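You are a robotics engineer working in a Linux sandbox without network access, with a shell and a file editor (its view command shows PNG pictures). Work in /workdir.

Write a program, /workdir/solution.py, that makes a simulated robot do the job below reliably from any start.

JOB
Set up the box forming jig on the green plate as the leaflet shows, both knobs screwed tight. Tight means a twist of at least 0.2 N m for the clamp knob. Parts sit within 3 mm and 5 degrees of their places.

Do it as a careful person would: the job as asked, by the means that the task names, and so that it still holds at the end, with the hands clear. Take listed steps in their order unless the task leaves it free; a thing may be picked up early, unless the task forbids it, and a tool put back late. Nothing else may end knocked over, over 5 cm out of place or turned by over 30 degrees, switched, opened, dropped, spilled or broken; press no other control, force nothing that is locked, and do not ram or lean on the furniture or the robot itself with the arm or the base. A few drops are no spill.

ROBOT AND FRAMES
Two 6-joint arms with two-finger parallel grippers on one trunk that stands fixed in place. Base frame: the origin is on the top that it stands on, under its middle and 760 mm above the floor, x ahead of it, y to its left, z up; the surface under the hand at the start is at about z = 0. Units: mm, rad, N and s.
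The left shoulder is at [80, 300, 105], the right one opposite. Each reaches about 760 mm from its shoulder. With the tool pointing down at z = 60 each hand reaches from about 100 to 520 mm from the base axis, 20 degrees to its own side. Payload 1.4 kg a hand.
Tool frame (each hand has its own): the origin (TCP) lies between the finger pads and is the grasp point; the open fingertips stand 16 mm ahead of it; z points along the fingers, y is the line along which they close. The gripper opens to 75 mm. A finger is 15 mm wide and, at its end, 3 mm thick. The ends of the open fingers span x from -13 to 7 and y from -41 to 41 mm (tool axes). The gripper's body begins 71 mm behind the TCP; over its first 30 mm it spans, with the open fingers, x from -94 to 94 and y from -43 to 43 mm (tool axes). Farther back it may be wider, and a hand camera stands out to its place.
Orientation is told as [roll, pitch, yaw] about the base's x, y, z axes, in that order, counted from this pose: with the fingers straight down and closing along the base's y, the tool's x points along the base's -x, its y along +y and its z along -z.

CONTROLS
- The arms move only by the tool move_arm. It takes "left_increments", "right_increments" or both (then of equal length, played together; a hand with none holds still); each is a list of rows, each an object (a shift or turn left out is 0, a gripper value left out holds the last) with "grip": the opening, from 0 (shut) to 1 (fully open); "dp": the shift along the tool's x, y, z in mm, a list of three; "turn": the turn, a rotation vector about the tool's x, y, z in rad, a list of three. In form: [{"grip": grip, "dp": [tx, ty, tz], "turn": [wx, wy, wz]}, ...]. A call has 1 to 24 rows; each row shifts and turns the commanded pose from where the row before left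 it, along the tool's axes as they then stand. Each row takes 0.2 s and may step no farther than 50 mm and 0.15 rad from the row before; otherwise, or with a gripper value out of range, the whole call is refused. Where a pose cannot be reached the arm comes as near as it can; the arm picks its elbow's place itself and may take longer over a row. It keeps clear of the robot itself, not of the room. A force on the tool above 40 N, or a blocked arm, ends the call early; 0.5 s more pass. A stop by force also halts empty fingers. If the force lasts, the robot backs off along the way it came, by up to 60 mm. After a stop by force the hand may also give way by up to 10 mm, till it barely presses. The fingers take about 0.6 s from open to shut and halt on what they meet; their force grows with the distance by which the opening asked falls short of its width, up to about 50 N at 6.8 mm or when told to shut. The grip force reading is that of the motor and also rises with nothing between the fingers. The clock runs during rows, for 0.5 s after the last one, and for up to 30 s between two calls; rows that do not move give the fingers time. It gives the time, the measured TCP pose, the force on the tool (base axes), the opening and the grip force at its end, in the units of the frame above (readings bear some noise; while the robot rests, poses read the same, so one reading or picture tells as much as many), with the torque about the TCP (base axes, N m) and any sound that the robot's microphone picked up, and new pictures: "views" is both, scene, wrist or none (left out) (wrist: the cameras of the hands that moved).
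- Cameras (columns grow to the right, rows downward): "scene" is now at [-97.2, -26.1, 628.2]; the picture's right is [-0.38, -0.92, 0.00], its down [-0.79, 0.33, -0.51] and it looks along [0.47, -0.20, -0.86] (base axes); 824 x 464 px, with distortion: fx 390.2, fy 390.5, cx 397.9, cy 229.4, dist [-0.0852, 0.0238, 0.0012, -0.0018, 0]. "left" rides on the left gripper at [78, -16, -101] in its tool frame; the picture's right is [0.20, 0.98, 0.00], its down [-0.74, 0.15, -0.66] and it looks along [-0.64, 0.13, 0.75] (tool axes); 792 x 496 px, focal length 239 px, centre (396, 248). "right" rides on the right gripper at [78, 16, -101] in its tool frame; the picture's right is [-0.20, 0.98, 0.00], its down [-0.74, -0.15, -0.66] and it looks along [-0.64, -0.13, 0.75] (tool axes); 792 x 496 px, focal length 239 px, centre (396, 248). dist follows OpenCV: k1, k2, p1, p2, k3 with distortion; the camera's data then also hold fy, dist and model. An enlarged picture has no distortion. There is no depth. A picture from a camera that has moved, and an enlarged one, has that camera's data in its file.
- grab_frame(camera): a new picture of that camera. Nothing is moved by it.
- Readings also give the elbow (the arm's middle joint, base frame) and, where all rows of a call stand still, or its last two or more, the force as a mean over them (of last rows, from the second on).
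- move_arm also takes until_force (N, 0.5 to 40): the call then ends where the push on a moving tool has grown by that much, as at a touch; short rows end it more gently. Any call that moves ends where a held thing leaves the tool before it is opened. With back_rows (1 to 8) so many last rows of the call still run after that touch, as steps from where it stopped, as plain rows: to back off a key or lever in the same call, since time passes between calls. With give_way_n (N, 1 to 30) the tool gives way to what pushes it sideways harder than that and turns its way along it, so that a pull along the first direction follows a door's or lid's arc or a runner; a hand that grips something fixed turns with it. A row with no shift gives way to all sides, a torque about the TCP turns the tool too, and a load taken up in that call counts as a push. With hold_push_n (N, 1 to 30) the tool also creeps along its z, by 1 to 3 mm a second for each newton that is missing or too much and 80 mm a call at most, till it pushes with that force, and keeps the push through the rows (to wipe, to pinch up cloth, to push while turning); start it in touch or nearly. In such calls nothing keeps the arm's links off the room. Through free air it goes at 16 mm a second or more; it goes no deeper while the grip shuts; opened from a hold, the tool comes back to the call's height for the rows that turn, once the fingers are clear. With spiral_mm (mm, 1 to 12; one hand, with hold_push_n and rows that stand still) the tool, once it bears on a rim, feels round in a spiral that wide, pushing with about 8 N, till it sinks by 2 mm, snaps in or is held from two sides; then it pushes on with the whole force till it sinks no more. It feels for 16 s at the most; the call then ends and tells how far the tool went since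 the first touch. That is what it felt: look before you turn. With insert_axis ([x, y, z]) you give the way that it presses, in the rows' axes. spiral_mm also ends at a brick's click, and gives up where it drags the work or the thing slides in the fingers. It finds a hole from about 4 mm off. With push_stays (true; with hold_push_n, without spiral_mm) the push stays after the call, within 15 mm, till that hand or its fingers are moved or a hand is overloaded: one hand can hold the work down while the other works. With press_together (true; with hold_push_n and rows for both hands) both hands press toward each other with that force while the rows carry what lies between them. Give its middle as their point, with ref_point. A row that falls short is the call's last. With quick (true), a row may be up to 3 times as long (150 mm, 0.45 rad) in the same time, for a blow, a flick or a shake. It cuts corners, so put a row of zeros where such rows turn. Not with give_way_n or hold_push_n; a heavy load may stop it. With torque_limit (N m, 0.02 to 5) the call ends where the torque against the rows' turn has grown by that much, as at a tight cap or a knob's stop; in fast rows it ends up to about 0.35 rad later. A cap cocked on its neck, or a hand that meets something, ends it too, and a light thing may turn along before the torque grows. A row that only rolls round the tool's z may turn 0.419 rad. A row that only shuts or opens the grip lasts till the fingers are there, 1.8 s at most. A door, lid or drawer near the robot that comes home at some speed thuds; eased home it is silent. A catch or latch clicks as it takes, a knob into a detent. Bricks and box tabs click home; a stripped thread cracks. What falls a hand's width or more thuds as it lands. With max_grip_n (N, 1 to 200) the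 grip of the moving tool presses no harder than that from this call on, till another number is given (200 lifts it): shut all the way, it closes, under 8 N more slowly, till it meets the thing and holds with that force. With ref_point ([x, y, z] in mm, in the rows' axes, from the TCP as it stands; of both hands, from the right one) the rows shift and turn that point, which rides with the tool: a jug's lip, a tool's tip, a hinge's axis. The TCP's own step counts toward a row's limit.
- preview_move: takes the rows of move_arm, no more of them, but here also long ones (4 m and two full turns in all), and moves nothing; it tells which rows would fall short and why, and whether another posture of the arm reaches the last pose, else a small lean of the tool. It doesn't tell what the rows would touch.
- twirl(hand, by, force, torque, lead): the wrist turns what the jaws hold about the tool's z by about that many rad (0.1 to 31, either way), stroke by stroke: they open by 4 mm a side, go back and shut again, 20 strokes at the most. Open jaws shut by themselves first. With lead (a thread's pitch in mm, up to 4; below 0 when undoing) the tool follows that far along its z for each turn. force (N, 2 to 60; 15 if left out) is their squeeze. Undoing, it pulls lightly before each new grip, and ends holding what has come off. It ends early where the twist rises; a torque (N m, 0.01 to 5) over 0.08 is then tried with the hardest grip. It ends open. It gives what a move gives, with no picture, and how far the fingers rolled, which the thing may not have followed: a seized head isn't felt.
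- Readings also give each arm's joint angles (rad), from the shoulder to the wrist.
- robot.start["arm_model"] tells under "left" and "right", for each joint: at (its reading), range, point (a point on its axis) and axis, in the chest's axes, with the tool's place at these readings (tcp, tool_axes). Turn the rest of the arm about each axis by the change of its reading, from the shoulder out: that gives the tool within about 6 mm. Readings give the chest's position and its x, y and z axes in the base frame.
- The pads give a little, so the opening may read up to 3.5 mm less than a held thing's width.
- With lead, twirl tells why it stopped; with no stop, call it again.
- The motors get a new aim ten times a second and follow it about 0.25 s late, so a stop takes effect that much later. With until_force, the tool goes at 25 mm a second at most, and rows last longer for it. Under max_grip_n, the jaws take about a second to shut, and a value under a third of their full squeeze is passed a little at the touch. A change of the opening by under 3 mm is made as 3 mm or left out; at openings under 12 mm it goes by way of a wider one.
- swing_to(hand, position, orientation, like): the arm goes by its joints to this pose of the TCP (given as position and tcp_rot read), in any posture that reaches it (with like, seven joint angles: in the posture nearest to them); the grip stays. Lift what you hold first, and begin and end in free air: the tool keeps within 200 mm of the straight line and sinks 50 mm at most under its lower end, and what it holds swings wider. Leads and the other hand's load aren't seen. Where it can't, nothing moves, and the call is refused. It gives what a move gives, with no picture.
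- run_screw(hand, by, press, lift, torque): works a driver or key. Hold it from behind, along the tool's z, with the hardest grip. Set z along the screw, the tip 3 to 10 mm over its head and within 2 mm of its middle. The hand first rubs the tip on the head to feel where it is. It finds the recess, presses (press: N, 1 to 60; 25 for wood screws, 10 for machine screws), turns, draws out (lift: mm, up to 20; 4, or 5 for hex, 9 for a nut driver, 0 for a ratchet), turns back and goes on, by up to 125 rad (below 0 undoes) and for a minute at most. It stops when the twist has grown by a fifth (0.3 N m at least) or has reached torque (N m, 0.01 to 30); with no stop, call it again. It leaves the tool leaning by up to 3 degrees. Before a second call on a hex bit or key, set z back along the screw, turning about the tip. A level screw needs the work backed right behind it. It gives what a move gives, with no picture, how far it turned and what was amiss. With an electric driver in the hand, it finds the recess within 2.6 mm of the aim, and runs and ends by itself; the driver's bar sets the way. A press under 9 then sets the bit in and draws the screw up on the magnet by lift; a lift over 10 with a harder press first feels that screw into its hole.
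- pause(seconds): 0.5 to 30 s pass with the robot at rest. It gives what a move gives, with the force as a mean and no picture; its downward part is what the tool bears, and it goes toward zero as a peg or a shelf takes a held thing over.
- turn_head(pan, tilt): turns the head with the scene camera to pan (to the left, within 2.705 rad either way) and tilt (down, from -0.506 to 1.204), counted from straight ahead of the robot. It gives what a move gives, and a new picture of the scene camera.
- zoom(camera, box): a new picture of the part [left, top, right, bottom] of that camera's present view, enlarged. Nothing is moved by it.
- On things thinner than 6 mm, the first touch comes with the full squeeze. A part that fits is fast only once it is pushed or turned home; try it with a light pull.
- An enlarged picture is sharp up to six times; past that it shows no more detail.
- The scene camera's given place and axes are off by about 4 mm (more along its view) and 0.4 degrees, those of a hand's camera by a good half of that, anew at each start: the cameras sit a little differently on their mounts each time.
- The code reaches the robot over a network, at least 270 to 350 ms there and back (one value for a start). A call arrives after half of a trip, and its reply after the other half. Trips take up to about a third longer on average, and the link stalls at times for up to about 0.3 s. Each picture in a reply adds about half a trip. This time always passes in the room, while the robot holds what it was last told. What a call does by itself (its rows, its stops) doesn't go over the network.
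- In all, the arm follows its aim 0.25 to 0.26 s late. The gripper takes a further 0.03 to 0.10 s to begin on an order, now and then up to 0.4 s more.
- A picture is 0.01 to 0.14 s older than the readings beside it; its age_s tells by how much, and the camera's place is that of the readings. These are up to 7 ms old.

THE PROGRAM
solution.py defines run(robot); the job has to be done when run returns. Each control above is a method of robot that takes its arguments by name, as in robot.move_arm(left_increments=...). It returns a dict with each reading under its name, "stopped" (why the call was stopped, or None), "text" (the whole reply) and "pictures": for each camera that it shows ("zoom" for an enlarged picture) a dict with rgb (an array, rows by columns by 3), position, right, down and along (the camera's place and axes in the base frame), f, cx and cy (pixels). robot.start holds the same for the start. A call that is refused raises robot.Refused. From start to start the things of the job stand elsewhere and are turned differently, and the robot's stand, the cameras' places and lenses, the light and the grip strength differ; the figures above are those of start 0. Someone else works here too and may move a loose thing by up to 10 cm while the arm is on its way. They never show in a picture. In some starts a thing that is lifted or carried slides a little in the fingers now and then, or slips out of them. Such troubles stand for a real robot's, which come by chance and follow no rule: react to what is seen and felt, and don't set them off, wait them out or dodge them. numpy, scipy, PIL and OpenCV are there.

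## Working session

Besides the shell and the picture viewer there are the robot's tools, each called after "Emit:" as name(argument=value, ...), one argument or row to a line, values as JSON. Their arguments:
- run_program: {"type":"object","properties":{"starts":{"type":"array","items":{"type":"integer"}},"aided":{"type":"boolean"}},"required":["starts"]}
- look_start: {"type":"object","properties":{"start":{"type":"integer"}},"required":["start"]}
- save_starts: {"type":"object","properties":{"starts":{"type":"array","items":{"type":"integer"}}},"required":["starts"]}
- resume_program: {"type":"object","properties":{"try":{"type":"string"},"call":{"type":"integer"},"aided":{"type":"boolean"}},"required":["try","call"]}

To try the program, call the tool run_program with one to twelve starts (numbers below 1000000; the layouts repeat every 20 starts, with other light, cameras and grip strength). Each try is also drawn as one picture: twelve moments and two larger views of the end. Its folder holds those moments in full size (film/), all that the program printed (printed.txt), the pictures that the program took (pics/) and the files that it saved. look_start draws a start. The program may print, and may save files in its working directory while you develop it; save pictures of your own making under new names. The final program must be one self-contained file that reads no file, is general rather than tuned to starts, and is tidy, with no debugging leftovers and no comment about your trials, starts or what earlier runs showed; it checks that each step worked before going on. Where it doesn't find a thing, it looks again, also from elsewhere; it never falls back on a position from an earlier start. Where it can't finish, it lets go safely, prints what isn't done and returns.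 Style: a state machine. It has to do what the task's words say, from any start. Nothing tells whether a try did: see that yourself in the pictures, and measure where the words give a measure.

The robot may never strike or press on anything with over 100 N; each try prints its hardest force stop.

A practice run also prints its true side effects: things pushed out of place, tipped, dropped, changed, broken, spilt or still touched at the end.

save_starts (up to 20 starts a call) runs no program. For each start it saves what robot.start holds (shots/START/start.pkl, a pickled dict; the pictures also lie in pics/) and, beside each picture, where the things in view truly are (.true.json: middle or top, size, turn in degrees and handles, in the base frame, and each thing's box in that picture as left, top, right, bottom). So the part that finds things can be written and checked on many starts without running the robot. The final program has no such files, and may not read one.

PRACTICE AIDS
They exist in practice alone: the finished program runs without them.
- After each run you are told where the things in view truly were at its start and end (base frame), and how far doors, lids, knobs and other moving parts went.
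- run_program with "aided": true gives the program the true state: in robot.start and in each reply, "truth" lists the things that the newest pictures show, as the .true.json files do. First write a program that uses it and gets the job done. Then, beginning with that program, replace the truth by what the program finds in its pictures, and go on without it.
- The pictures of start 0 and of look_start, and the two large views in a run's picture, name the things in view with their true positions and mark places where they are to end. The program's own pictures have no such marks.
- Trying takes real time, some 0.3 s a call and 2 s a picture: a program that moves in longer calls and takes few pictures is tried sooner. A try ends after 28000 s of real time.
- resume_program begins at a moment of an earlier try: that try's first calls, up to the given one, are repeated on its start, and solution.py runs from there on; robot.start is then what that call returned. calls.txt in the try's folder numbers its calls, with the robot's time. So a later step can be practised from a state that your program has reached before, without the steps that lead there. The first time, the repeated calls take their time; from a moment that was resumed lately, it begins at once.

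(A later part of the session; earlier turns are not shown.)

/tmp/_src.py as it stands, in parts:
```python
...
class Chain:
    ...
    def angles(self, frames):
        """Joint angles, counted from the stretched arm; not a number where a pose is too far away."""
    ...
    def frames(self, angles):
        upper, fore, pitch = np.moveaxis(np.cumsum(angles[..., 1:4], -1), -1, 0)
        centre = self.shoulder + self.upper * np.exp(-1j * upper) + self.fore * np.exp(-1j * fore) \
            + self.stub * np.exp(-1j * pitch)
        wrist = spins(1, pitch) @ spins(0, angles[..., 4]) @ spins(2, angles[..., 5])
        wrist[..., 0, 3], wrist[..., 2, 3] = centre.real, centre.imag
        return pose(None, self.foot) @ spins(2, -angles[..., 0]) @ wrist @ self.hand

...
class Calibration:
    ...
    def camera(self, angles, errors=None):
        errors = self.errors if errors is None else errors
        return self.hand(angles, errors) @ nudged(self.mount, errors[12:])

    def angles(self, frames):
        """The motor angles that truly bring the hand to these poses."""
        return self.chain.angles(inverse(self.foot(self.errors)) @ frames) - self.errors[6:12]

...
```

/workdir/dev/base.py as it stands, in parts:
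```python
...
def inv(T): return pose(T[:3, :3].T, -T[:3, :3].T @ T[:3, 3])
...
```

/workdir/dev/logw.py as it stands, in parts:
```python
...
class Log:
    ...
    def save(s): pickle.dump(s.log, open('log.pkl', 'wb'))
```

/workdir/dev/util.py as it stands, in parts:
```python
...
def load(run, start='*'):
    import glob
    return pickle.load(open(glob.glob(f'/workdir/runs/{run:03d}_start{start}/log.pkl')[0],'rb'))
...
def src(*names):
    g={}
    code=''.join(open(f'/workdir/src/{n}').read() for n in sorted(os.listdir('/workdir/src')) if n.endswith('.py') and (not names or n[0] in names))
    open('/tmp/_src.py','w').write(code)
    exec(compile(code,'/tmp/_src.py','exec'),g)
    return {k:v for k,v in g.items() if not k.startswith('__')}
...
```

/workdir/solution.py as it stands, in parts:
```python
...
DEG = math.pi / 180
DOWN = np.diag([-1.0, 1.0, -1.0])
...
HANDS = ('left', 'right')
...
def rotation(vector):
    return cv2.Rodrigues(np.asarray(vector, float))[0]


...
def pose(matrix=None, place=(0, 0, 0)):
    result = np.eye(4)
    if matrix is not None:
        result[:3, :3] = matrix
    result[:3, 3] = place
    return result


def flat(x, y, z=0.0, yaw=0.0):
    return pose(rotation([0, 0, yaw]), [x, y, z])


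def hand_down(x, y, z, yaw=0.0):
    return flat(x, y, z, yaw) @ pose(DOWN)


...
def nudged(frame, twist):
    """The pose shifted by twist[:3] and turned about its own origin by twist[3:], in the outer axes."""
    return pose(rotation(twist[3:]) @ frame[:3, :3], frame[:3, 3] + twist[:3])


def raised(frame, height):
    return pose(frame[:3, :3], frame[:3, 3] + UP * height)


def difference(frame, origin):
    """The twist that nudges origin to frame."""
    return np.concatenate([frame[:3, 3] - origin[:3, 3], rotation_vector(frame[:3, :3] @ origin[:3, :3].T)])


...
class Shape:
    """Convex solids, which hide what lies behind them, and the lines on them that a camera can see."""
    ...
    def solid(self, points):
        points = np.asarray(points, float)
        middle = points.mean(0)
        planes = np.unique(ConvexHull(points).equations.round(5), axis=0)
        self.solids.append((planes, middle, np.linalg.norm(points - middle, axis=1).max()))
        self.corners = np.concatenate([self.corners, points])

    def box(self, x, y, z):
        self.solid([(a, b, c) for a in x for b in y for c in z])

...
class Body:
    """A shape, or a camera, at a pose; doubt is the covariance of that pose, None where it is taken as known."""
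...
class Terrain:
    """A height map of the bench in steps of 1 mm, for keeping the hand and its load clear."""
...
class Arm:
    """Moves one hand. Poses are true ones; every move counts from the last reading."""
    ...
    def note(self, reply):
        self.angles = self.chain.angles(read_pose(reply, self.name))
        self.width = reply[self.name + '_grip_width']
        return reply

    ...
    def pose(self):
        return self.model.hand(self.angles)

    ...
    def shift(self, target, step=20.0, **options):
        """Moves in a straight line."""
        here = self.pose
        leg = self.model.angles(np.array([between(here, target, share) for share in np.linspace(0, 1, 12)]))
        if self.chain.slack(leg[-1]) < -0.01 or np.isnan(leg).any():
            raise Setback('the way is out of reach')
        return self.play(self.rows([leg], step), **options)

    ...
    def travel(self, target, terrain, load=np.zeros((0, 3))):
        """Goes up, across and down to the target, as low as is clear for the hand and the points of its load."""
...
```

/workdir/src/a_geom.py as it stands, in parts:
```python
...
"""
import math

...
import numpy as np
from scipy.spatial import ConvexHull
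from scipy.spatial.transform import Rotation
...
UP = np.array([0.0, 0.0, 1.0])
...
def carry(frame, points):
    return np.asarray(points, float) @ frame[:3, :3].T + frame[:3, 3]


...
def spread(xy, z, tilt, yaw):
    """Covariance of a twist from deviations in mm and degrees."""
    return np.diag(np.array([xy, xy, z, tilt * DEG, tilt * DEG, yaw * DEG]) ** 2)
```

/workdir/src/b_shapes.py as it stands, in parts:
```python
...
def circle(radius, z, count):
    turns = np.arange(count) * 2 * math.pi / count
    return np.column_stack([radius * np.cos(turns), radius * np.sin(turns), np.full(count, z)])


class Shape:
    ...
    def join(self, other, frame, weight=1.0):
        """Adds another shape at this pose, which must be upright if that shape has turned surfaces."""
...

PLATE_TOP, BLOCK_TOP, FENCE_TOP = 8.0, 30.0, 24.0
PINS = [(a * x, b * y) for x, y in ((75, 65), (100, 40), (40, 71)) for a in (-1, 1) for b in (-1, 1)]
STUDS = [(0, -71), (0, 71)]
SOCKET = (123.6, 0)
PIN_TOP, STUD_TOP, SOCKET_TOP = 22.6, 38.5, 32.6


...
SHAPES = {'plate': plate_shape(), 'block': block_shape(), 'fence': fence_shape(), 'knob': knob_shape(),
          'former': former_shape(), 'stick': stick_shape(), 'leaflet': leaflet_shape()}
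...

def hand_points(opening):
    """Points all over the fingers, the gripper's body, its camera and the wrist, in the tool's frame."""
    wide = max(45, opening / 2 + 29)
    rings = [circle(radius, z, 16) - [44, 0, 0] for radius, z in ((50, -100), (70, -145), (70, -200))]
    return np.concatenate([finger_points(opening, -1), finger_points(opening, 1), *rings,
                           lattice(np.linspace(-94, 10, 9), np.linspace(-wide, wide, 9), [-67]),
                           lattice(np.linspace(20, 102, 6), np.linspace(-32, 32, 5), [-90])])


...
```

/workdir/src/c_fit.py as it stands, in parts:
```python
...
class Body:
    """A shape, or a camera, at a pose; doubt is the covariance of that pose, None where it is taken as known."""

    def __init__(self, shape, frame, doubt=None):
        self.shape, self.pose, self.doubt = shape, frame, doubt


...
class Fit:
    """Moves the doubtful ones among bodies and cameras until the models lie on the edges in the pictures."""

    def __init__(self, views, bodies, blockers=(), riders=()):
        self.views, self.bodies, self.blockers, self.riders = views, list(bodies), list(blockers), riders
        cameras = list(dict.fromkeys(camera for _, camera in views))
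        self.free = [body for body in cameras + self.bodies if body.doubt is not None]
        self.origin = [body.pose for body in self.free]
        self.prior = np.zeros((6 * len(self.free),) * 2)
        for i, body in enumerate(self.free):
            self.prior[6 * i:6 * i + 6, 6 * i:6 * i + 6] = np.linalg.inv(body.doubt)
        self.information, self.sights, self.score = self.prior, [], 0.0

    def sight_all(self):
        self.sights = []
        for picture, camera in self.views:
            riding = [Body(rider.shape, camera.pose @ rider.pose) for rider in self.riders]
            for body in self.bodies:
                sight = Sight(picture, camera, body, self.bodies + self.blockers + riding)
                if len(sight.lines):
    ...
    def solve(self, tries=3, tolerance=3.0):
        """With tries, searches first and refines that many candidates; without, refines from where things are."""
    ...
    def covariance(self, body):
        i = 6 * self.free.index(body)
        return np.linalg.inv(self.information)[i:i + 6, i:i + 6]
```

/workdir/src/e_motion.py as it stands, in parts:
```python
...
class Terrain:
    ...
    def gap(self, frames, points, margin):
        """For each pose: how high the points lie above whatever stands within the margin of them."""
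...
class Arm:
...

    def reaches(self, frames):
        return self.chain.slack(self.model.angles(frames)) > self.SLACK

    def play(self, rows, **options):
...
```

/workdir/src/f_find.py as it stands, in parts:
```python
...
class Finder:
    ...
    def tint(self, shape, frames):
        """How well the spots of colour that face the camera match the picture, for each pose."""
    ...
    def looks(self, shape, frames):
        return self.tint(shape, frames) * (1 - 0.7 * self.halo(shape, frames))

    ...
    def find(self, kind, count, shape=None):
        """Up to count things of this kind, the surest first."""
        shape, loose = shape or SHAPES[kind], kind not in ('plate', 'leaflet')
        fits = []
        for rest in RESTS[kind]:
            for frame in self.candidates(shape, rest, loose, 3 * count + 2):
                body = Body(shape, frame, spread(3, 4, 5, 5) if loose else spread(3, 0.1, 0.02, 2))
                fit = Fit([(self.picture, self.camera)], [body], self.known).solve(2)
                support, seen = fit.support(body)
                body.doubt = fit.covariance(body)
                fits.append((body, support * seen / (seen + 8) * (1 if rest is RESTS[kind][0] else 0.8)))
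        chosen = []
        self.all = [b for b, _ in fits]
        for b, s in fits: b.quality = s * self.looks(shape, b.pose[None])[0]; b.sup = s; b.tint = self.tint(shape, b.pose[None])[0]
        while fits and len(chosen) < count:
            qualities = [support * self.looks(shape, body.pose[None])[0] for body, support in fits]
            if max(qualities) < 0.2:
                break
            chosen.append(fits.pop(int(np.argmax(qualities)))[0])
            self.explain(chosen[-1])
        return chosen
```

```bash
cd /workdir && cat dev/logw.py dev/exp3.py dev/util.py dev/f1.py dev/f2.py; ls runs runs/*006* | head -60; ls runs/006_start20; ls shots/0 shots/0/pics
```

```text
import pickle, time
class Log:
    def __init__(s, robot):
        s.r = robot; s.log = [('start', {}, robot.start)]; s.start = robot.start; s.last = robot.start; s.Refused = robot.Refused
    def __getattr__(s, name):
        def f(**k):
            r = getattr(s.r, name)(**k)
            s.log.append((name, k, r))
            if 'left_position' in r or 'right_position' in r: s.last = {**s.last, **r}
            return r
        return f
    def save(s): pickle.dump(s.log, open('log.pkl', 'wb'))
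def run(robot):
    R = Log(robot)
    try: go(R)
    finally: R.save()
def zoom_at(R, cam, p, X, f):
    d = np.array(X) - p['position']
    u = p['cx'] + p['f'] * (d @ p['right']) / (d @ p['along']); v = p['cy'] + p['f'] * (d @ p['down']) / (d @ p['along'])
    H, W = p['rgb'].shape[:2]; zf = f / p['f']
    w, h = W / zf / 2, H / zf / 2
    u = np.clip(u, w, W - w); v = np.clip(v, h, H - h)
    return R.zoom(camera=cam, box=[float(u - w), float(v - h), float(u + w), float(v + h)])
def go(R):
    arms = {h: Arm(R, h) for h in HANDS}
    s = Shape(); s.box((150, 430), (-520, -280), (0, 110)); s.box((0, 430), (-900, 900), (0, 60)); 
    s.solid([(418, -400, 0), (418, 300, 0), (585, -400, 250), (585, 300, 250), (600, 0, 0)])
    ter = Terrain([Body(s, np.eye(4))])
    for a in arms.values():
        try: a.park(ter)
        except Setback as e: print(e)
    p = R.turn_head(pan=-0.3, tilt=1.0)['pictures']['scene']
    for y in (130, -150, -430): zoom_at(R, 'scene', p, [280, y, 10], 950)
    tr = R.last['truth'] if 'truth' in R.last else R.start['truth']
    pl = [t for t in R.start['truth'] if t['name'] == 'jig plate'][0]['centre']
    for h, a in arms.items():
        d = np.array(pl[:2]) - a.chain.foot[:2]; b = math.atan2(d[1], d[0]); r = min(length(d), 390)
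        for yaw in (0, 0.9 * a.outward, -0.9 * a.outward):
            c = a.chain.foot[:2] + r * unit(d)
            a.travel(hand_down(c[0], c[1], 95, b + yaw), ter); R.grab_frame(camera=h)
        a.park(ter)
    print(R.last['t'], [(n, r['stopped']) for n, k, r in R.log if r.get('stopped')], [k for n, _, r in R.log for k in r if 'reach' in k])
import sys; sys.path.insert(0,'/workdir/dev')
from base import *
from mont import mont
class Cam:
    def __init__(s,p):
        s.img=p['rgb']; s.f=p['f']; s.cx=p['cx']; s.cy=p['cy']; s.fy=p.get('fy',s.f)
        R=np.array([p['right'],p['down'],p['along']],float).T
        U,_,Vt=np.linalg.svd(R); s.T=pose(U@Vt,p['position'])
    def proj(s,X,T=None):
        T=s.T if T is None else T
        c=(np.asarray(X,float)-T[:3,3])@T[:3,:3]
        return np.stack([s.cx+s.f*c[...,0]/c[...,2], s.cy+s.fy*c[...,1]/c[...,2]],-1)
    def back(s,uv,z,T=None):
        T=s.T if T is None else T
        uv=np.asarray(uv,float)
        d=np.stack([(uv[...,0]-s.cx)/s.f,(uv[...,1]-s.cy)/s.fy,np.ones(uv.shape[:-1])],-1)@T[:3,:3].T
        return T[:3,3]+d*((z-T[2,3])/d[...,2])[...,None]
def load(run, start='*'):
    import glob
    return pickle.load(open(glob.glob(f'/workdir/runs/{run:03d}_start{start}/log.pkl')[0],'rb'))
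import os
def src(*names):
    g={}
    code=''.join(open(f'/workdir/src/{n}').read() for n in sorted(os.listdir('/workdir/src')) if n.endswith('.py') and (not names or n[0] in names))
    open('/tmp/_src.py','w').write(code)
    exec(compile(code,'/tmp/_src.py','exec'),g)
    return {k:v for k,v in g.items() if not k.startswith('__')}
def draw(fit, up=1, only=None):
    ims=[]
    for pic,cam in fit.views:
        im=cv2.resize(pic.rgb[...,::-1],None,fx=up,fy=up,interpolation=cv2.INTER_CUBIC).copy()
        for s in fit.sights:
            if s.picture is pic:
                px=s.locate()[0]
                sure=s.match(px,0.5)[1] if s.found is not None else np.zeros(len(px))
                for p,u in zip(px,sure):
                    cv2.circle(im,tuple((((p+0.5)*up-0.5)*16).round().astype(int)),14,(0,255,0) if u>0.5 else (0,0,255),-1,cv2.LINE_AA,4)
        ims.append(im)
    return ims
from util import *
import time
globals().update(src())
np.set_printoptions(linewidth=200,suppress=True,precision=2)
KIND={'jig plate':'plate','corner block':'block','side fence':'fence','former block':'former','clamp knob':'knob','creasing stick':'stick','jig leaflet':'leaflet'}
PER={'plate':360,'block':360,'fence':180,'former':180,'knob':1e-3,'stick':1e-3,'leaflet':90}
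def one(run,st,show=False):
    L=load(run,st); r=[r for n,k,r in L if n=='turn_head'][0]; z=[r['pictures']['zoom'] for n,k,r in L if n=='zoom'][:3]
    tr=r['truth']
    t0=time.time(); pic=mosaic(r['pictures']['scene'],z); cam=Body(None,pic.told)
    F=Finder(pic,cam); out=[]
    class R: start=L[0][2]
    arms=[Arm(R,h) for h in HANDS]
    for a in arms: a.note(r); F.explain(a.body())
    F.explain(Body(stand_shape([a.chain.foot for a in arms]),np.eye(4)))
    for kind,n in(('plate',1),('leaflet',1),('former',1),('stick',1),('block',4),('fence',2),('knob',2)):
        t=time.time(); bs=F.find(kind,n)
        if kind=='plate':
            cam.doubt=spread(4,6,.4,.4); bs[0].doubt=spread(10,0.05,0.01,2); f=Fit([(pic,cam)],bs).solve(0); cam.doubt=None
        line=f'{st} {kind} {time.time()-t:.1f}s '
        for b in bs:
            c=carry(b.pose,(b.shape.corners.min(0)+b.shape.corners.max(0))/2); T=[t for t in tr if KIND.get(t['name'])==kind]
            if T:
                t=min(T,key=lambda t:length(c-t['centre'])); e=c-t['centre']
                line+=f"| q{b.quality:.2f} {e.round(0)} y{wrap(yaw_of(b.pose)/DEG-t['yaw'],PER[kind]):.0f} t{tilt_of(b.pose)/DEG:.0f}/{t['tilt']} "
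            else: line+=f'| q{b.quality:.2f} {c.round()} {yaw_of(b.pose)/DEG:.0f}'
        rest=[b.quality for b in F.all if all(length(b.pose[:3,3]-c.pose[:3,3])>25 for c in bs)]
        print(line,'next',np.round(max(rest,default=0),2)); out+=bs
    if show:
        f=Fit([(pic,cam)],out); f.sight_all()
        for s in f.sights: s.measure(6)
        im=draw(f)[0]; im[cv2.resize(F.colours[-1]-pic.colours()[-1],im.shape[1::-1])<-0.5]=(255,0,0); cv2.imwrite('/workdir/out/a.png',cv2.resize(im,None,fx=.75,fy=.75,interpolation=cv2.INTER_AREA))
if __name__=='__main__':
    for run,st in((5,23),(5,28),(6,24),(6,30),(6,33),(6,20),(6,37)): one(run,st,True)
from f1 import *
L=load(6,33); r=[r for n,k,r in L if n=='turn_head'][0]; z=[r['pictures']['zoom'] for n,k,r in L if n=='zoom'][:3]
pic=mosaic(r['pictures']['scene'],z); C=pic.colours(); n=list(COLOURS)
sl=np.s_[100:500,130:900]
im=lambda *k: (np.stack([C[n.index(c)] for c in k],-1)*255).astype(np.uint8)[sl]
e=(pic.edge_distances(2).min(0)>0).astype(np.uint8)*255
mont([pic.rgb[::2,::2,::-1][sl],im('blue','green','orange'),im('dark','bright','yellow'),np.stack([e]*3,-1)[sl]],2,'/workdir/out/a.png')
runs:
002_start0
003_start12
004_start1
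004_start4
004_start5
005_start23
005_start28
006_start20
006_start24
006_start30
006_start33
006_start37

runs/006_start20:
calls.txt
film
film.png
log.pkl
pics
printed.txt
solution.py

runs/006_start24:
calls.txt
film
film.png
log.pkl
pics
printed.txt
solution.py

runs/006_start30:
calls.txt
film
film.png
log.pkl
pics
printed.txt
solution.py

runs/006_start33:
calls.txt
film
film.png
log.pkl
pics
printed.txt
solution.py

runs/006_start37:
calls.txt
film
film.png
log.pkl
pics
printed.txt
solution.py
calls.txt
film
film.png
log.pkl
pics
printed.txt
solution.py
shots/0:
pics
start.pkl

shots/0/pics:
000_left.json
000_left.png
000_left.true.json
000_right.json
000_right.png
000_right.true.json
000_scene.json
000_scene.png
000_scene.true.json
```

View /workdir/start0/pics/000_scene.png

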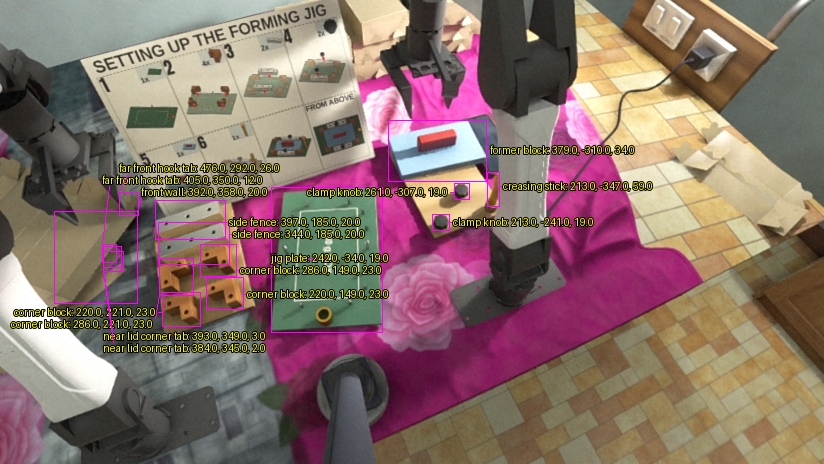

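```bash
cd /workdir && head -c 700 shots/0/pics/000_scene.true.json; echo; cat shots/0/pics/000_left.json; cat > dev/exp4.py <<'E'
def go(R):
    arms = {h: Arm(R, h) for h in HANDS}
    s = Shape(); s.box((150, 430), (-520, -280), (0, 110)); s.box((0, 430), (-900, 900), (0, 60)); 
    s.solid([(418, -400, 0), (418, 300, 0), (585, -400, 250), (585, 300, 250), (600, 0, 0)])
    ter = Terrain([Body(s, np.eye(4))])
    a = arms['left']; rnd = np.random.default_rng(0); out = []
    np.set_printoptions(linewidth=200, suppress=True, precision=1)
    for base in (hand_down(300, 100, 90, -0.7), flat(330, -80, 90, -0.9) @ pose(rotation([0, -0.5, 0]) @ DOWN)):
        a.travel(base, ter)
        for trial in range(6):
            target = nudged(base, np.append(rnd.normal(size=3) * 3, rnd.normal(size=3) * DEG))
            gaps = [difference(target, a.pose)]
            for i in range(5):
                a.shift(target); gaps.append(difference(target, a.pose))
            R.pause(seconds=1.0); a.note(R.last); gaps.append(difference(target, a.pose))
            low = raised(a.pose, -15); a.shift(low, step=5.0); gaps.append(difference(low, a.pose))
            out.append(gaps)
    pickle.dump(np.array(out), open('gaps.pkl', 'wb'))
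E
cat src/[a-e]_*.py dev/logw.py dev/exp4.py > solution.py
```

```text
{"time_s": 0.0, "things": [{"name": "jig plate", "centre": [242.0, -34.0, 19.0], "size": [274.0, 180.0, 38.0], "yaw": 162.0, "tilt": 0, "foot_top_z": [0.0, 39.0], "box": [271, 187, 382, 332]}, {"name": "corner block", "centre": [220.0, 221.0, 23.0], "size": [44.0, 44.0, 30.0], "yaw": -90.0, "tilt": 0, "foot_top_z": [8.0, 38.0], "box": [162, 292, 200, 326]}, {"name": "corner block", "centre": [220.0, 149.0, 23.0], "size": [44.0, 44.0, 30.0], "yaw": -90.0, "tilt": 0, "foot_top_z": [8.0, 38.0], "box": [206, 277, 243, 309]}, {"name": "corner block", "centre": [286.0, 221.0, 23.0], "size": [44.0, 44.0, 30.0], "yaw": 0.0, "tilt": 0, "foot_top_z": [8.0, 38.0], "box": [159, 258, 193, 295]}, {"name":
{"position": [322.0, 281.4, 219.2], "right": [-0.2021, 0.9794, -0.001], "down": [0.7504, 0.1555, 0.6425], "along": [0.6294, 0.1292, -0.7663], "f": 239.3, "cx": 396.0, "cy": 248.0, "age_s": 0.053}
```

Emit:
run_program(
  starts=[1],
)

```text
start 1: the program crashed; ended at 0 s after 0 calls; force stops 0; side effects: none; picture: runs/007_start1/film.png
truly, at the start (base frame, mm): jig plate middle [290.0, -55.0, 19.0], turned -90.0 degrees; corner block middle [187.0, 241.0, 23.0], turned -76.0 degrees; corner block middle [194.0, 126.0, 23.0], turned -121.0 degrees; corner block middle [293.0, 248.0, 23.0], turned 175.0 degrees; corner block middle [286.0, 149.0, 23.0], turned -90.0 degrees; side fence middle [344.0, 185.0, 20.0], turned -90.0 degrees; side fence middle [397.0, 185.0, 20.0], turned -90.0 degrees; former block middle [362.0, -360.0, 34.0], turned 116.0 degrees; creasing stick middle [213.0, -347.0, 59.0], turned -90.0 degrees; clamp knob middle [213.0, -241.0, 19.0], turned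 -90.0 degrees; clamp knob middle [242.0, -289.0, 19.0], turned 123.0 degrees; front wall middle [392.0, 358.0, 20.0], turned to 13.0 degrees (shut 90.0, open 0.0); far front hook tab middle [405.0, 350.0, 12.0], turned to -0.0 degrees (shut 90.0, open 0.0); far front hook tab middle [476.0, 292.0, 26.0], turned to 20.0 degrees (shut 90.0, open 0.0); near lid corner tab middle [393.0, 349.0, 3.0], turned to 0.0 degrees (shut 90.0, open 0.0); near lid corner tab middle [384.0, 345.0, 2.0], turned to 0.0 degrees (shut 90.0, open 0.0)
truly, at the end (base frame, mm): jig plate middle [290.0, -55.0, 19.0], turned -90.0 degrees; corner block middle [187.0, 241.0, 23.0], turned -76.0 degrees; corner block middle [194.0, 126.0, 23.0], turned -121.0 degrees; corner block middle [293.0, 248.0, 23.0], turned 175.0 degrees; corner block middle [286.0, 149.0, 23.0], turned -90.0 degrees; side fence middle [344.0, 185.0, 20.0], turned -90.0 degrees; side fence middle [397.0, 185.0, 20.0], turned -90.0 degrees; former block middle [362.0, -360.0, 34.0], turned 116.0 degrees; creasing stick middle [213.0, -347.0, 59.0], turned -90.0 degrees; clamp knob middle [213.0, -241.0, 19.0], turned -90.0 degrees; clamp knob middle [242.0, -289.0, 19.0], turned 123.0 degrees; front wall middle [392.0, 358.0, 20.0], turned to 13.0 degrees (shut 90.0, open 0.0); far front hook tab middle [405.0, 350.0, 12.0], turned to -0.0 degrees (shut 90.0, open 0.0); far front hook tab middle [476.0, 292.0, 26.0], turned to 20.0 degrees (shut 90.0, open 0.0); near lid corner tab middle [393.0, 349.0, 3.0], turned to 0.0 degrees (shut 90.0, open 0.0); near lid corner tab middle [384.0, 345.0, 2.0], turned to 0.0 degrees (shut 90.0, open 0.0)
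truly, parts that move: front wall turns from 90 (shut) to 0 (open) degrees: 13 at the start, 13 to 13 on the way, 13 at the end; far front hook tab turns from 90 (shut) to 0 (open) degrees: -0 at the start, -0 to -0 on the way, -0 at the end; far front hook tab turns from 90 (shut) to 0 (open) degrees: 20 at the start, 20 to 20 on the way, 20 at the end; near lid corner tab turns from 90 (shut) to 0 (open) degrees: 0 at the start, 0 to 0 on the way, 0 at the end; near lid corner tab turns from 90 (shut) to 0 (open) degrees: 0 at the start, 0 to 0 on the way, 0 at the end
Traceback (most recent call last):
KeyError: 'run'
```

```bash
cd /workdir && cat >> dev/logw.py <<'E'
def run(robot):
    R = Log(robot)
    try: go(R)
    finally: R.save()
E
cat src/[a-e]_*.py dev/logw.py dev/exp4.py > solution.py
```

```text
(no output)
```

Emit:
run_program(
  starts=[1],
  aided=true,
)

```text
start 1: the program ran to its end; ended at 117 s after 86 calls; force stops 0; side effects: none; picture: runs/008_start1/film.png
truly, at the start (base frame, mm): jig plate middle [290.0, -55.0, 19.0], turned -90.0 degrees; corner block middle [187.0, 241.0, 23.0], turned -76.0 degrees; corner block middle [194.0, 126.0, 23.0], turned -121.0 degrees; corner block middle [293.0, 248.0, 23.0], turned 175.0 degrees; corner block middle [286.0, 149.0, 23.0], turned -90.0 degrees; side fence middle [344.0, 185.0, 20.0], turned -90.0 degrees; side fence middle [397.0, 185.0, 20.0], turned -90.0 degrees; former block middle [362.0, -360.0, 34.0], turned 116.0 degrees; creasing stick middle [213.0, -347.0, 59.0], turned -90.0 degrees; clamp knob middle [213.0, -241.0, 19.0], turned -90.0 degrees; clamp knob middle [242.0, -289.0, 19.0], turned 123.0 degrees; front wall middle [392.0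, 358.0, 20.0], turned to 13.0 degrees (shut 90.0, open 0.0); far front hook tab middle [405.0, 350.0, 12.0], turned to -0.0 degrees (shut 90.0, open 0.0); far front hook tab middle [476.0, 292.0, 26.0], turned to 20.0 degrees (shut 90.0, open 0.0); near lid corner tab middle [393.0, 349.0, 3.0], turned to 0.0 degrees (shut 90.0, open 0.0); near lid corner tab middle [384.0, 345.0, 2.0], turned to 0.0 degrees (shut 90.0, open 0.0)
truly, at the end (base frame, mm): jig plate middle [290.0, -55.0, 19.0], turned -90.0 degrees; corner block middle [187.0, 241.0, 23.0], turned -76.0 degrees; corner block middle [194.0, 126.0, 23.0], turned -121.0 degrees; corner block middle [293.0, 248.0, 23.0], turned 175.0 degrees; corner block middle [286.0, 149.0, 23.0], turned -90.0 degrees; side fence middle [344.0, 185.0, 20.0], turned -90.0 degrees; side fence middle [397.0, 185.0, 20.0], turned -90.0 degrees; former block middle [362.0, -360.0, 34.0], turned 116.0 degrees; creasing stick middle [213.0, -347.0, 59.0], turned -90.0 degrees; clamp knob middle [213.0, -241.0, 19.0], turned -90.0 degrees; clamp knob middle [242.0, -289.0, 19.0], turned 123.0 degrees; jig former board middle [310.0, -295.0, 14.0], turned -90.0 degrees; mobile phone middle [361.0, -428.0, 5.0], turned -93.0 degrees; jig leaflet middle [515.0, 20.0, 133.0], turned -90.0 degrees; far lid side flap middle [608.0, -161.0, 137.0], turned to 88.7 degrees (shut 90.0, open 0.0); near lid side flap middle [653.0, -311.0, 139.0], turned to 88.7 degrees (shut 90.0, open 0.0)
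truly, parts that move: front wall turns from 90 (shut) to 0 (open) degrees: 13 at the start, 13 to 13 on the way, 13 at the end; far front hook tab turns from 90 (shut) to 0 (open) degrees: -0 at the start, -0 to -0 on the way, -0 at the end; far front hook tab turns from 90 (shut) to 0 (open) degrees: 20 at the start, 20 to 20 on the way, 20 at the end; near lid corner tab turns from 90 (shut) to 0 (open) degrees: 0 at the start, 0 to 0 on the way, 0 at the end; near lid corner tab turns from 90 (shut) to 0 (open) degrees: 0 at the start, 0 to 0 on the way, 0 at the end; far lid side flap turns from 90 (shut) to 0 (open) degrees: 88.7 at the start, 88.7 to 88.7 on the way, 88.7 at the end; near lid side flap turns from 90 (shut) to 0 (open) degrees: 88.7 at the start, 88.7 to 88.7 on the way, 88.7 at the end
```

```bash
cd /workdir && python -c "
import pickle,numpy as np,glob
np.set_printoptions(linewidth=200,suppress=True,precision=1)
g=pickle.load(open(sorted(glob.glob('runs/*/gaps.pkl'))[-1],'rb')); g[...,3:]*=57.3
for t in g[[0,1,2,6,7,8,9]]: print(' | '.join(' '.join('%4.1f'%v for v in r[:3]) for r in t)); print(' | '.join(' '.join('%4.1f'%v for v in r[3:]) for r in t)); print()
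print(np.sqrt((g**2).mean(0)))
"
```

```text
 1.1 -0.2  1.1 | -0.0 -0.9  0.4 | -0.2  0.0  0.3 | -0.4 -0.1  0.2 | -0.4 -0.1  0.2 |  0.1  0.5  0.2 |  0.1  0.5  0.2 |  0.0  0.2 -2.5
 0.4 -0.5  0.4 | -0.2  0.0  0.1 | -0.1  0.0 -0.0 | -0.1  0.0 -0.0 | -0.1  0.0 -0.0 | -0.1  0.0 -0.0 | -0.1  0.0 -0.0 |  0.2 -0.1  0.0

 3.6  3.9  8.7 |  0.5  0.1  4.3 | -0.3  0.4 -0.7 | -0.4  0.0 -0.7 |  1.2 -0.7 -1.0 | -0.7  0.8 -0.2 | -1.0  0.6  0.1 | -0.2  0.4 -2.1
-1.3 -0.2 -0.4 | -0.3 -0.1  0.2 |  0.3  0.2  0.2 |  0.3  0.2 -0.2 | -0.2 -0.3 -0.1 |  0.0  0.1 -0.1 |  0.1  0.1 -0.1 |  0.3  0.2  0.0

-12.1 -2.5 11.4 |  0.3 -1.5  4.8 | -0.2  0.7 -1.4 |  0.0 -0.3 -1.4 | -0.1 -0.5 -0.1 |  0.1 -0.2 -0.1 |  0.1 -0.2 -0.2 | -0.4  1.1 -1.9
 0.9  0.4 -0.4 | -0.4 -0.5  0.2 |  0.3  0.2  0.2 | -0.1  0.2 -0.3 | -0.1 -0.2 -0.0 | -0.1 -0.2 -0.0 | -0.1 -0.2 -0.0 |  0.3  0.3  0.1

-2.4 -0.1  1.9 |  0.4 -0.1  2.1 | -0.4 -0.2 -0.4 |  0.9  0.5 -0.0 | -0.3  0.1 -0.1 | -0.2  0.1 -0.0 | -0.2  0.1 -0.0 | -0.3 -0.2 -1.4
 1.7 -1.3  1.6 | -0.0 -0.1 -0.2 |  0.2 -0.1 -0.2 | -0.2  0.1  0.3 |  0.0  0.0  0.0 |  0.0  0.0  0.0 | -0.1 -0.1  0.0 |  0.2  0.1 -0.1

 5.5  2.6 12.0 |  0.7 -0.6  2.8 |  0.4  0.2  1.4 |  0.4  1.0 -0.2 | -0.8 -1.8  2.0 | -0.8  0.2 -3.3 | -0.8  0.2 -3.4 |  0.0  0.8 -1.9
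-1.7  2.8  0.4 | -0.6 -0.0  0.0 | -0.3 -0.1  0.0 |  0.4 -0.1  0.2 |  0.0 -0.3 -0.2 |  0.1  0.3 -0.1 |  0.1  0.2 -0.1 |  0.2  0.2 -0.1

 0.6  2.6 10.0 |  0.3 -0.3  6.1 |  0.4  0.5 -1.1 | -0.1  0.0 -0.6 |  0.5 -0.2 -0.5 |  0.1 -1.0 -0.4 |  0.2 -0.9 -0.5 |  0.2  0.9 -3.8
-0.5 -1.1 -1.4 | -0.5 -0.3  0.1 | -0.0  0.2 -0.0 | -0.0  0.2 -0.0 |  0.2  0.0 -0.0 |  0.1 -0.1 -0.0 |  0.1 -0.1 -0.0 |  0.4  0.3  0.1

-8.9 -2.7 10.9 | -1.5 -1.2  2.4 | -0.1 -0.4  0.4 |  0.4 -0.0  0.5 | -0.4  1.0 -1.2 | -0.6  0.4  0.2 | -0.1  0.4  1.4 |  0.2 -0.1 -3.6
 2.4 -1.0 -1.2 |  0.0 -0.0  0.1 | -0.1 -0.0  0.2 |  0.0 -0.2 -0.1 |  0.1 -0.1 -0.1 | -0.1  0.4 -0.1 | -0.3  0.2 -0.1 |  0.2  0.2 -0.0

[[ 6.   3.4 11.3  1.6  1.2  0.8]
 [ 0.9  0.7  3.4  0.4  0.2  0.1]
 [ 0.6  0.5  0.8  0.2  0.1  0.1]
 [ 0.5  0.4  0.8  0.2  0.1  0.2]
 [ 0.6  0.7  1.1  0.1  0.2  0.2]
 [ 0.5  0.5  1.1  0.1  0.2  0.1]
 [ 0.5  0.4  1.1  0.2  0.1  0.1]
 [ 0.3  0.5  2.5  0.2  0.2  0.1]]
```

```bash
cd /workdir && python - <<'E'
import re
p='src/c_fit.py'; s=open(p).read()
s=s.replace('''    """A shape, or a camera, at a pose; doubt is the covariance of that pose, None where it is taken as known."""

    def __init__(self, shape, frame, doubt=None):
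        self.shape, self.pose, self.doubt = shape, frame, doubt
''','''    """A shape at a pose. A camera is a body without a shape."""

    def __init__(self, shape, frame):
        self.shape, self.pose = shape, frame
''')
s=s.replace('''    """Moves the doubtful ones among bodies and cameras until the models lie on the edges in the pictures."""

    def __init__(self, views, bodies, blockers=(), riders=()):
        self.views, self.bodies, self.blockers, self.riders = views, list(bodies), list(blockers), riders
        cameras = list(dict.fromkeys(camera for _, camera in views))
        self.free = [body for body in cameras + self.bodies if body.doubt is not None]
        self.origin = [body.pose for body in self.free]
        self.prior = np.zeros((6 * len(self.free),) * 2)
        for i, body in enumerate(self.free):
            self.prior[6 * i:6 * i + 6, 6 * i:6 * i + 6] = np.linalg.inv(body.doubt)
''','''    """Moves bodies and cameras until the models lie on the edges in the pictures.

    doubts gives the covariance of each pose that may move. Blockers only hide things, riders do so from the camera.
    """

    def __init__(self, views, bodies, doubts, blockers=(), riders=()):
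        self.views, self.bodies, self.blockers, self.riders = views, list(bodies), list(blockers), riders
        self.free, self.origin = list(doubts), [body.pose for body in doubts]
        self.prior = np.linalg.inv(block_diag(*doubts.values()))
''')
open(p,'w').write(s)
p='src/a_geom.py'; s=open(p).read()
s=s.replace('from scipy.spatial import ConvexHull','from scipy.linalg import block_diag\nfrom scipy.spatial import ConvexHull')
s=s.replace('''    return np.diag(np.array([xy, xy, z, tilt * DEG, tilt * DEG, yaw * DEG]) ** 2)
''','''    return np.diag(np.array([xy, xy, z, tilt * DEG, tilt * DEG, yaw * DEG]) ** 2)


def levered(doubt, lever):
    """The covariance of the same twist, told for a point at the end of this lever."""
    mapping = np.eye(6)
    mapping[:3, 3:] = np.cross(lever, np.eye(3))
    return mapping @ doubt @ mapping.T
''')
open(p,'w').write(s)
p='src/f_find.py'; s=open(p).read()
s=s.replace('''                body = Body(shape, frame, spread(3, 4, 5, 5) if loose else spread(3, 0.1, 0.02, 2))
                fit = Fit([(self.picture, self.camera)], [body], self.known).solve(2)
                support, seen = fit.support(body)
                body.doubt = fit.covariance(body)
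''','''                body, doubt = Body(shape, frame), spread(3, 4, 5, 5) if loose else spread(3, 0.1, 0.02, 2)
                support, seen = Fit([(self.picture, self.camera)], [body], {body: doubt}, self.known).solve(2).support(body)
''')
s=s.replace('''        self.all = [b for b, _ in fits]
        for b, s in fits: b.quality = s * self.looks(shape, b.pose[None])[0]; b.sup = s; b.tint = self.tint(shape, b.pose[None])[0]
''','')
s=s.replace('''            chosen.append(fits.pop(int(np.argmax(qualities)))[0])
''','''            chosen.append(fits.pop(int(np.argmax(qualities)))[0])
            chosen[-1].quality = max(qualities)
''')
s='\n\n'+s
open(p,'w').write(s)
E
python - <<'E'
import numpy as np
# check levered: velocity of point at lever r under rotation w is w x r
r=np.array([1.,2,3]); w=np.array([.3,-.2,.5]); M=np.cross(r,np.eye(3)); print(M@w, np.cross(w,r))
E
cat > src/g_plan.py <<'E'


# ---------------------------------------------------------------- choosing grasps

def diameters(z, width, depth, cost):
    return [((0, 0, z), axis, width, depth, cost) for axis in circle(1, 0, 24)[:12]]


X, Y = np.eye(3)[:2]
# Middle between the jaws, line along which they close, width, how far that middle lies ahead of the TCP, cost.
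PINCHES = {'block': [((0, 13, 15), X, 44, 10, 0), ((13, 0, 15), Y, 44, 10, 0), ((-10, 13, 15), Y, 18, 10, 1),
                     ((13, -10, 15), X, 18, 10, 1), ((-8, 13, 15), UP, 30, 10, 1), ((13, -8, 15), UP, 30, 10, 1),
                     ((13, 13, 15), UP, 30, 10, 1)],
           'fence': [((x, 0, 12), axis, width, 9, abs(x) / 10) for x in (0, -25, 25) for axis, width in ((Y, 30), (UP, 24))],
           'knob': diameters(14, 26, 6.5, 0),
           'former': [((0, 0, 35), Y, 20, 6, 0)],
           'stick': diameters(87, 20.5, 9, 0) + diameters(58, 15.5, 9, 1)}


class Grasps:
    """All the ways to take one kind of part: poses of the tool in the part's frame, with widths and costs."""
    PLAY, LIFT, STEEPEST = 11.0, 40.0, 56 * DEG

    def __init__(self, kind):
        rows = []
        for point, axis, width, depth, cost in PINCHES[kind]:
            first = X if axis is UP else UP
            for pitch, side, shallower in itertools.product(np.arange(24) * 15 * DEG, (-1, 1), (0, 4)):
                along = rotation(axis * pitch) @ first
                frame = pose(np.column_stack([np.cross(side * axis, along), side * axis, along]),
                             point - along * (depth + shallower))
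                points = carry(frame, hand_points(width + 6))
                if all((points @ planes[:, :3].T + planes[:, 3]).max(1).min() > 2 for planes, *_ in SHAPES[kind].solids):
                    rows.append((frame, width, cost + shallower / 2))
        self.frames, self.widths, self.base = (np.array(column) for column in zip(*rows))

    def costs(self, arm, frame, terrain):
        """What each grasp costs this arm with the part at this pose; infinite where it cannot be made."""
        tools = frame @ self.frames
        steep = np.arccos(np.clip(-tools[:, 2, 2], -1, 1))
        costs, fair = np.full(len(tools), np.inf), np.flatnonzero(steep < self.STEEPEST)
        slack = np.min([arm.slack(pose(None, UP * lift) @ tools[fair]) for lift in (0, self.LIFT)], 0)
        for width in np.unique(self.widths):
            chosen = (slack > 0.06) & (self.widths[fair] == width)
            if chosen.any():
                i, points = fair[chosen], hand_points(width + self.PLAY)
                fingers, body = points[points[:, 2] > -40], points[points[:, 2] <= -40]
                tight = np.minimum(terrain.gap(tools[i], fingers, 2), terrain.gap(tools[i], body, 6) - 4)
                roomy = np.minimum(terrain.gap(tools[i], fingers, 6), terrain.gap(tools[i], body, 15) / 6)
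                costs[i] = self.base[i] / 2 + (steep[i] / (30 * DEG)) ** 2 + 3 * np.clip(1 - slack[chosen] / 0.25, 0, 1) \
                    + 0.7 * np.clip(3.5 - roomy, 0, 3.5) + np.where(tight > 1.2, 0, np.inf)
        return costs


class Transfer:
    """One carrying of a part: by which arm, in which grasp, to which pose, and whether that is a slot of the jig."""

    def __init__(self, cost, part, arm, grasp, width, target, slot):
        self.cost, self.part, self.arm, self.grasp, self.width = cost, part, arm, grasp, width
        self.target, self.slot = target, slot


def first_transfer(part, goals, stages, arms, source, terrain):
    """The first carrying on the cheapest way to one of the goals, which may lead by some of the stages."""
    grasps, regrip = GRASPS[part.kind], 8.0
    places = goals + [(frame, None) for frame in stages]
    table = np.array([np.concatenate([grasps.costs(arm, frame, terrain) for arm in arms]) for frame, _ in places])
    rest = np.array([0.0 if slot else np.inf for _, slot in places])
    for _ in range(3):
        rest = np.minimum(rest, regrip + (table + (table + rest[:, None]).min(0)).min(1))
    totals = np.concatenate([grasps.costs(arm, part.pose, source) for arm in arms]) + table + rest[:, None]
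    place, column = np.unravel_index(totals.argmin(), totals.shape)
    arm, i = divmod(column, len(grasps.frames))
    return Transfer(totals[place, column], part, arms[arm], grasps.frames[i], grasps.widths[i], *places[place])


GRASPS = {kind: Grasps(kind) for kind in PINCHES}
E
sed -i 's/^import math$/import itertools\nimport math/' src/a_geom.py
python - <<'E'
p='/workdir/src/e_motion.py'; s=open(p).read()
s=s.replace('''    def reaches(self, frames):
        return self.chain.slack(self.model.angles(frames)) > self.SLACK
''','''    def slack(self, frames):
        return self.chain.slack(self.model.angles(frames))
''')
open(p,'w').write(s)
p='/workdir/src/b_shapes.py'; s=open(p).read()
s=s.replace('def hand_points(opening):','@functools.lru_cache(None)\ndef hand_points(opening):').replace('\n\n\n\n\nPLATE_TOP','\n\n\nPLATE_TOP')
open(p,'w').write(s)
E
sed -i 's/^import itertools$/import functools\nimport itertools/' src/a_geom.py
cd dev && python -c "
from util import *
import time; t=time.time(); globals().update(src()); print(time.time()-t, {k:len(g.frames) for k,g in GRASPS.items()})
"; python -c "
import json,glob
seen={}
for f in glob.glob('/workdir/shots/*/pics/*.true.json'):
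    for t in json.load(open(f))['things']: seen.setdefault(t['name'],t)
for k,t in seen.items(): print(k,t.get('size'),t.get('foot_top_z'))
"
```

```text
[-1.6 -0.4  0.8] [-1.6 -0.4  0.8]
0.45008158683776855 {'block': 576, 'fence': 516, 'knob': 1152, 'former': 40, 'stick': 1908}
jig plate [274.0, 180.0, 38.0] [0.0, 39.0]
corner block [44.0, 44.0, 30.0] [8.0, 38.0]
side fence [116.0, 30.0, 24.0] [8.0, 32.0]
former block [178.0, 108.0, 50.0] [8.0, 60.0]
creasing stick [21.0, 21.0, 102.0] [8.0, 110.0]
clamp knob [28.0, 28.0, 21.0] [8.0, 29.0]
front wall None None
far front hook tab None None
near lid corner tab None None
near end wall None None
box blank [108.0, 178.0, 1.0] [14.0, 16.0]
near front hook tab None None
```

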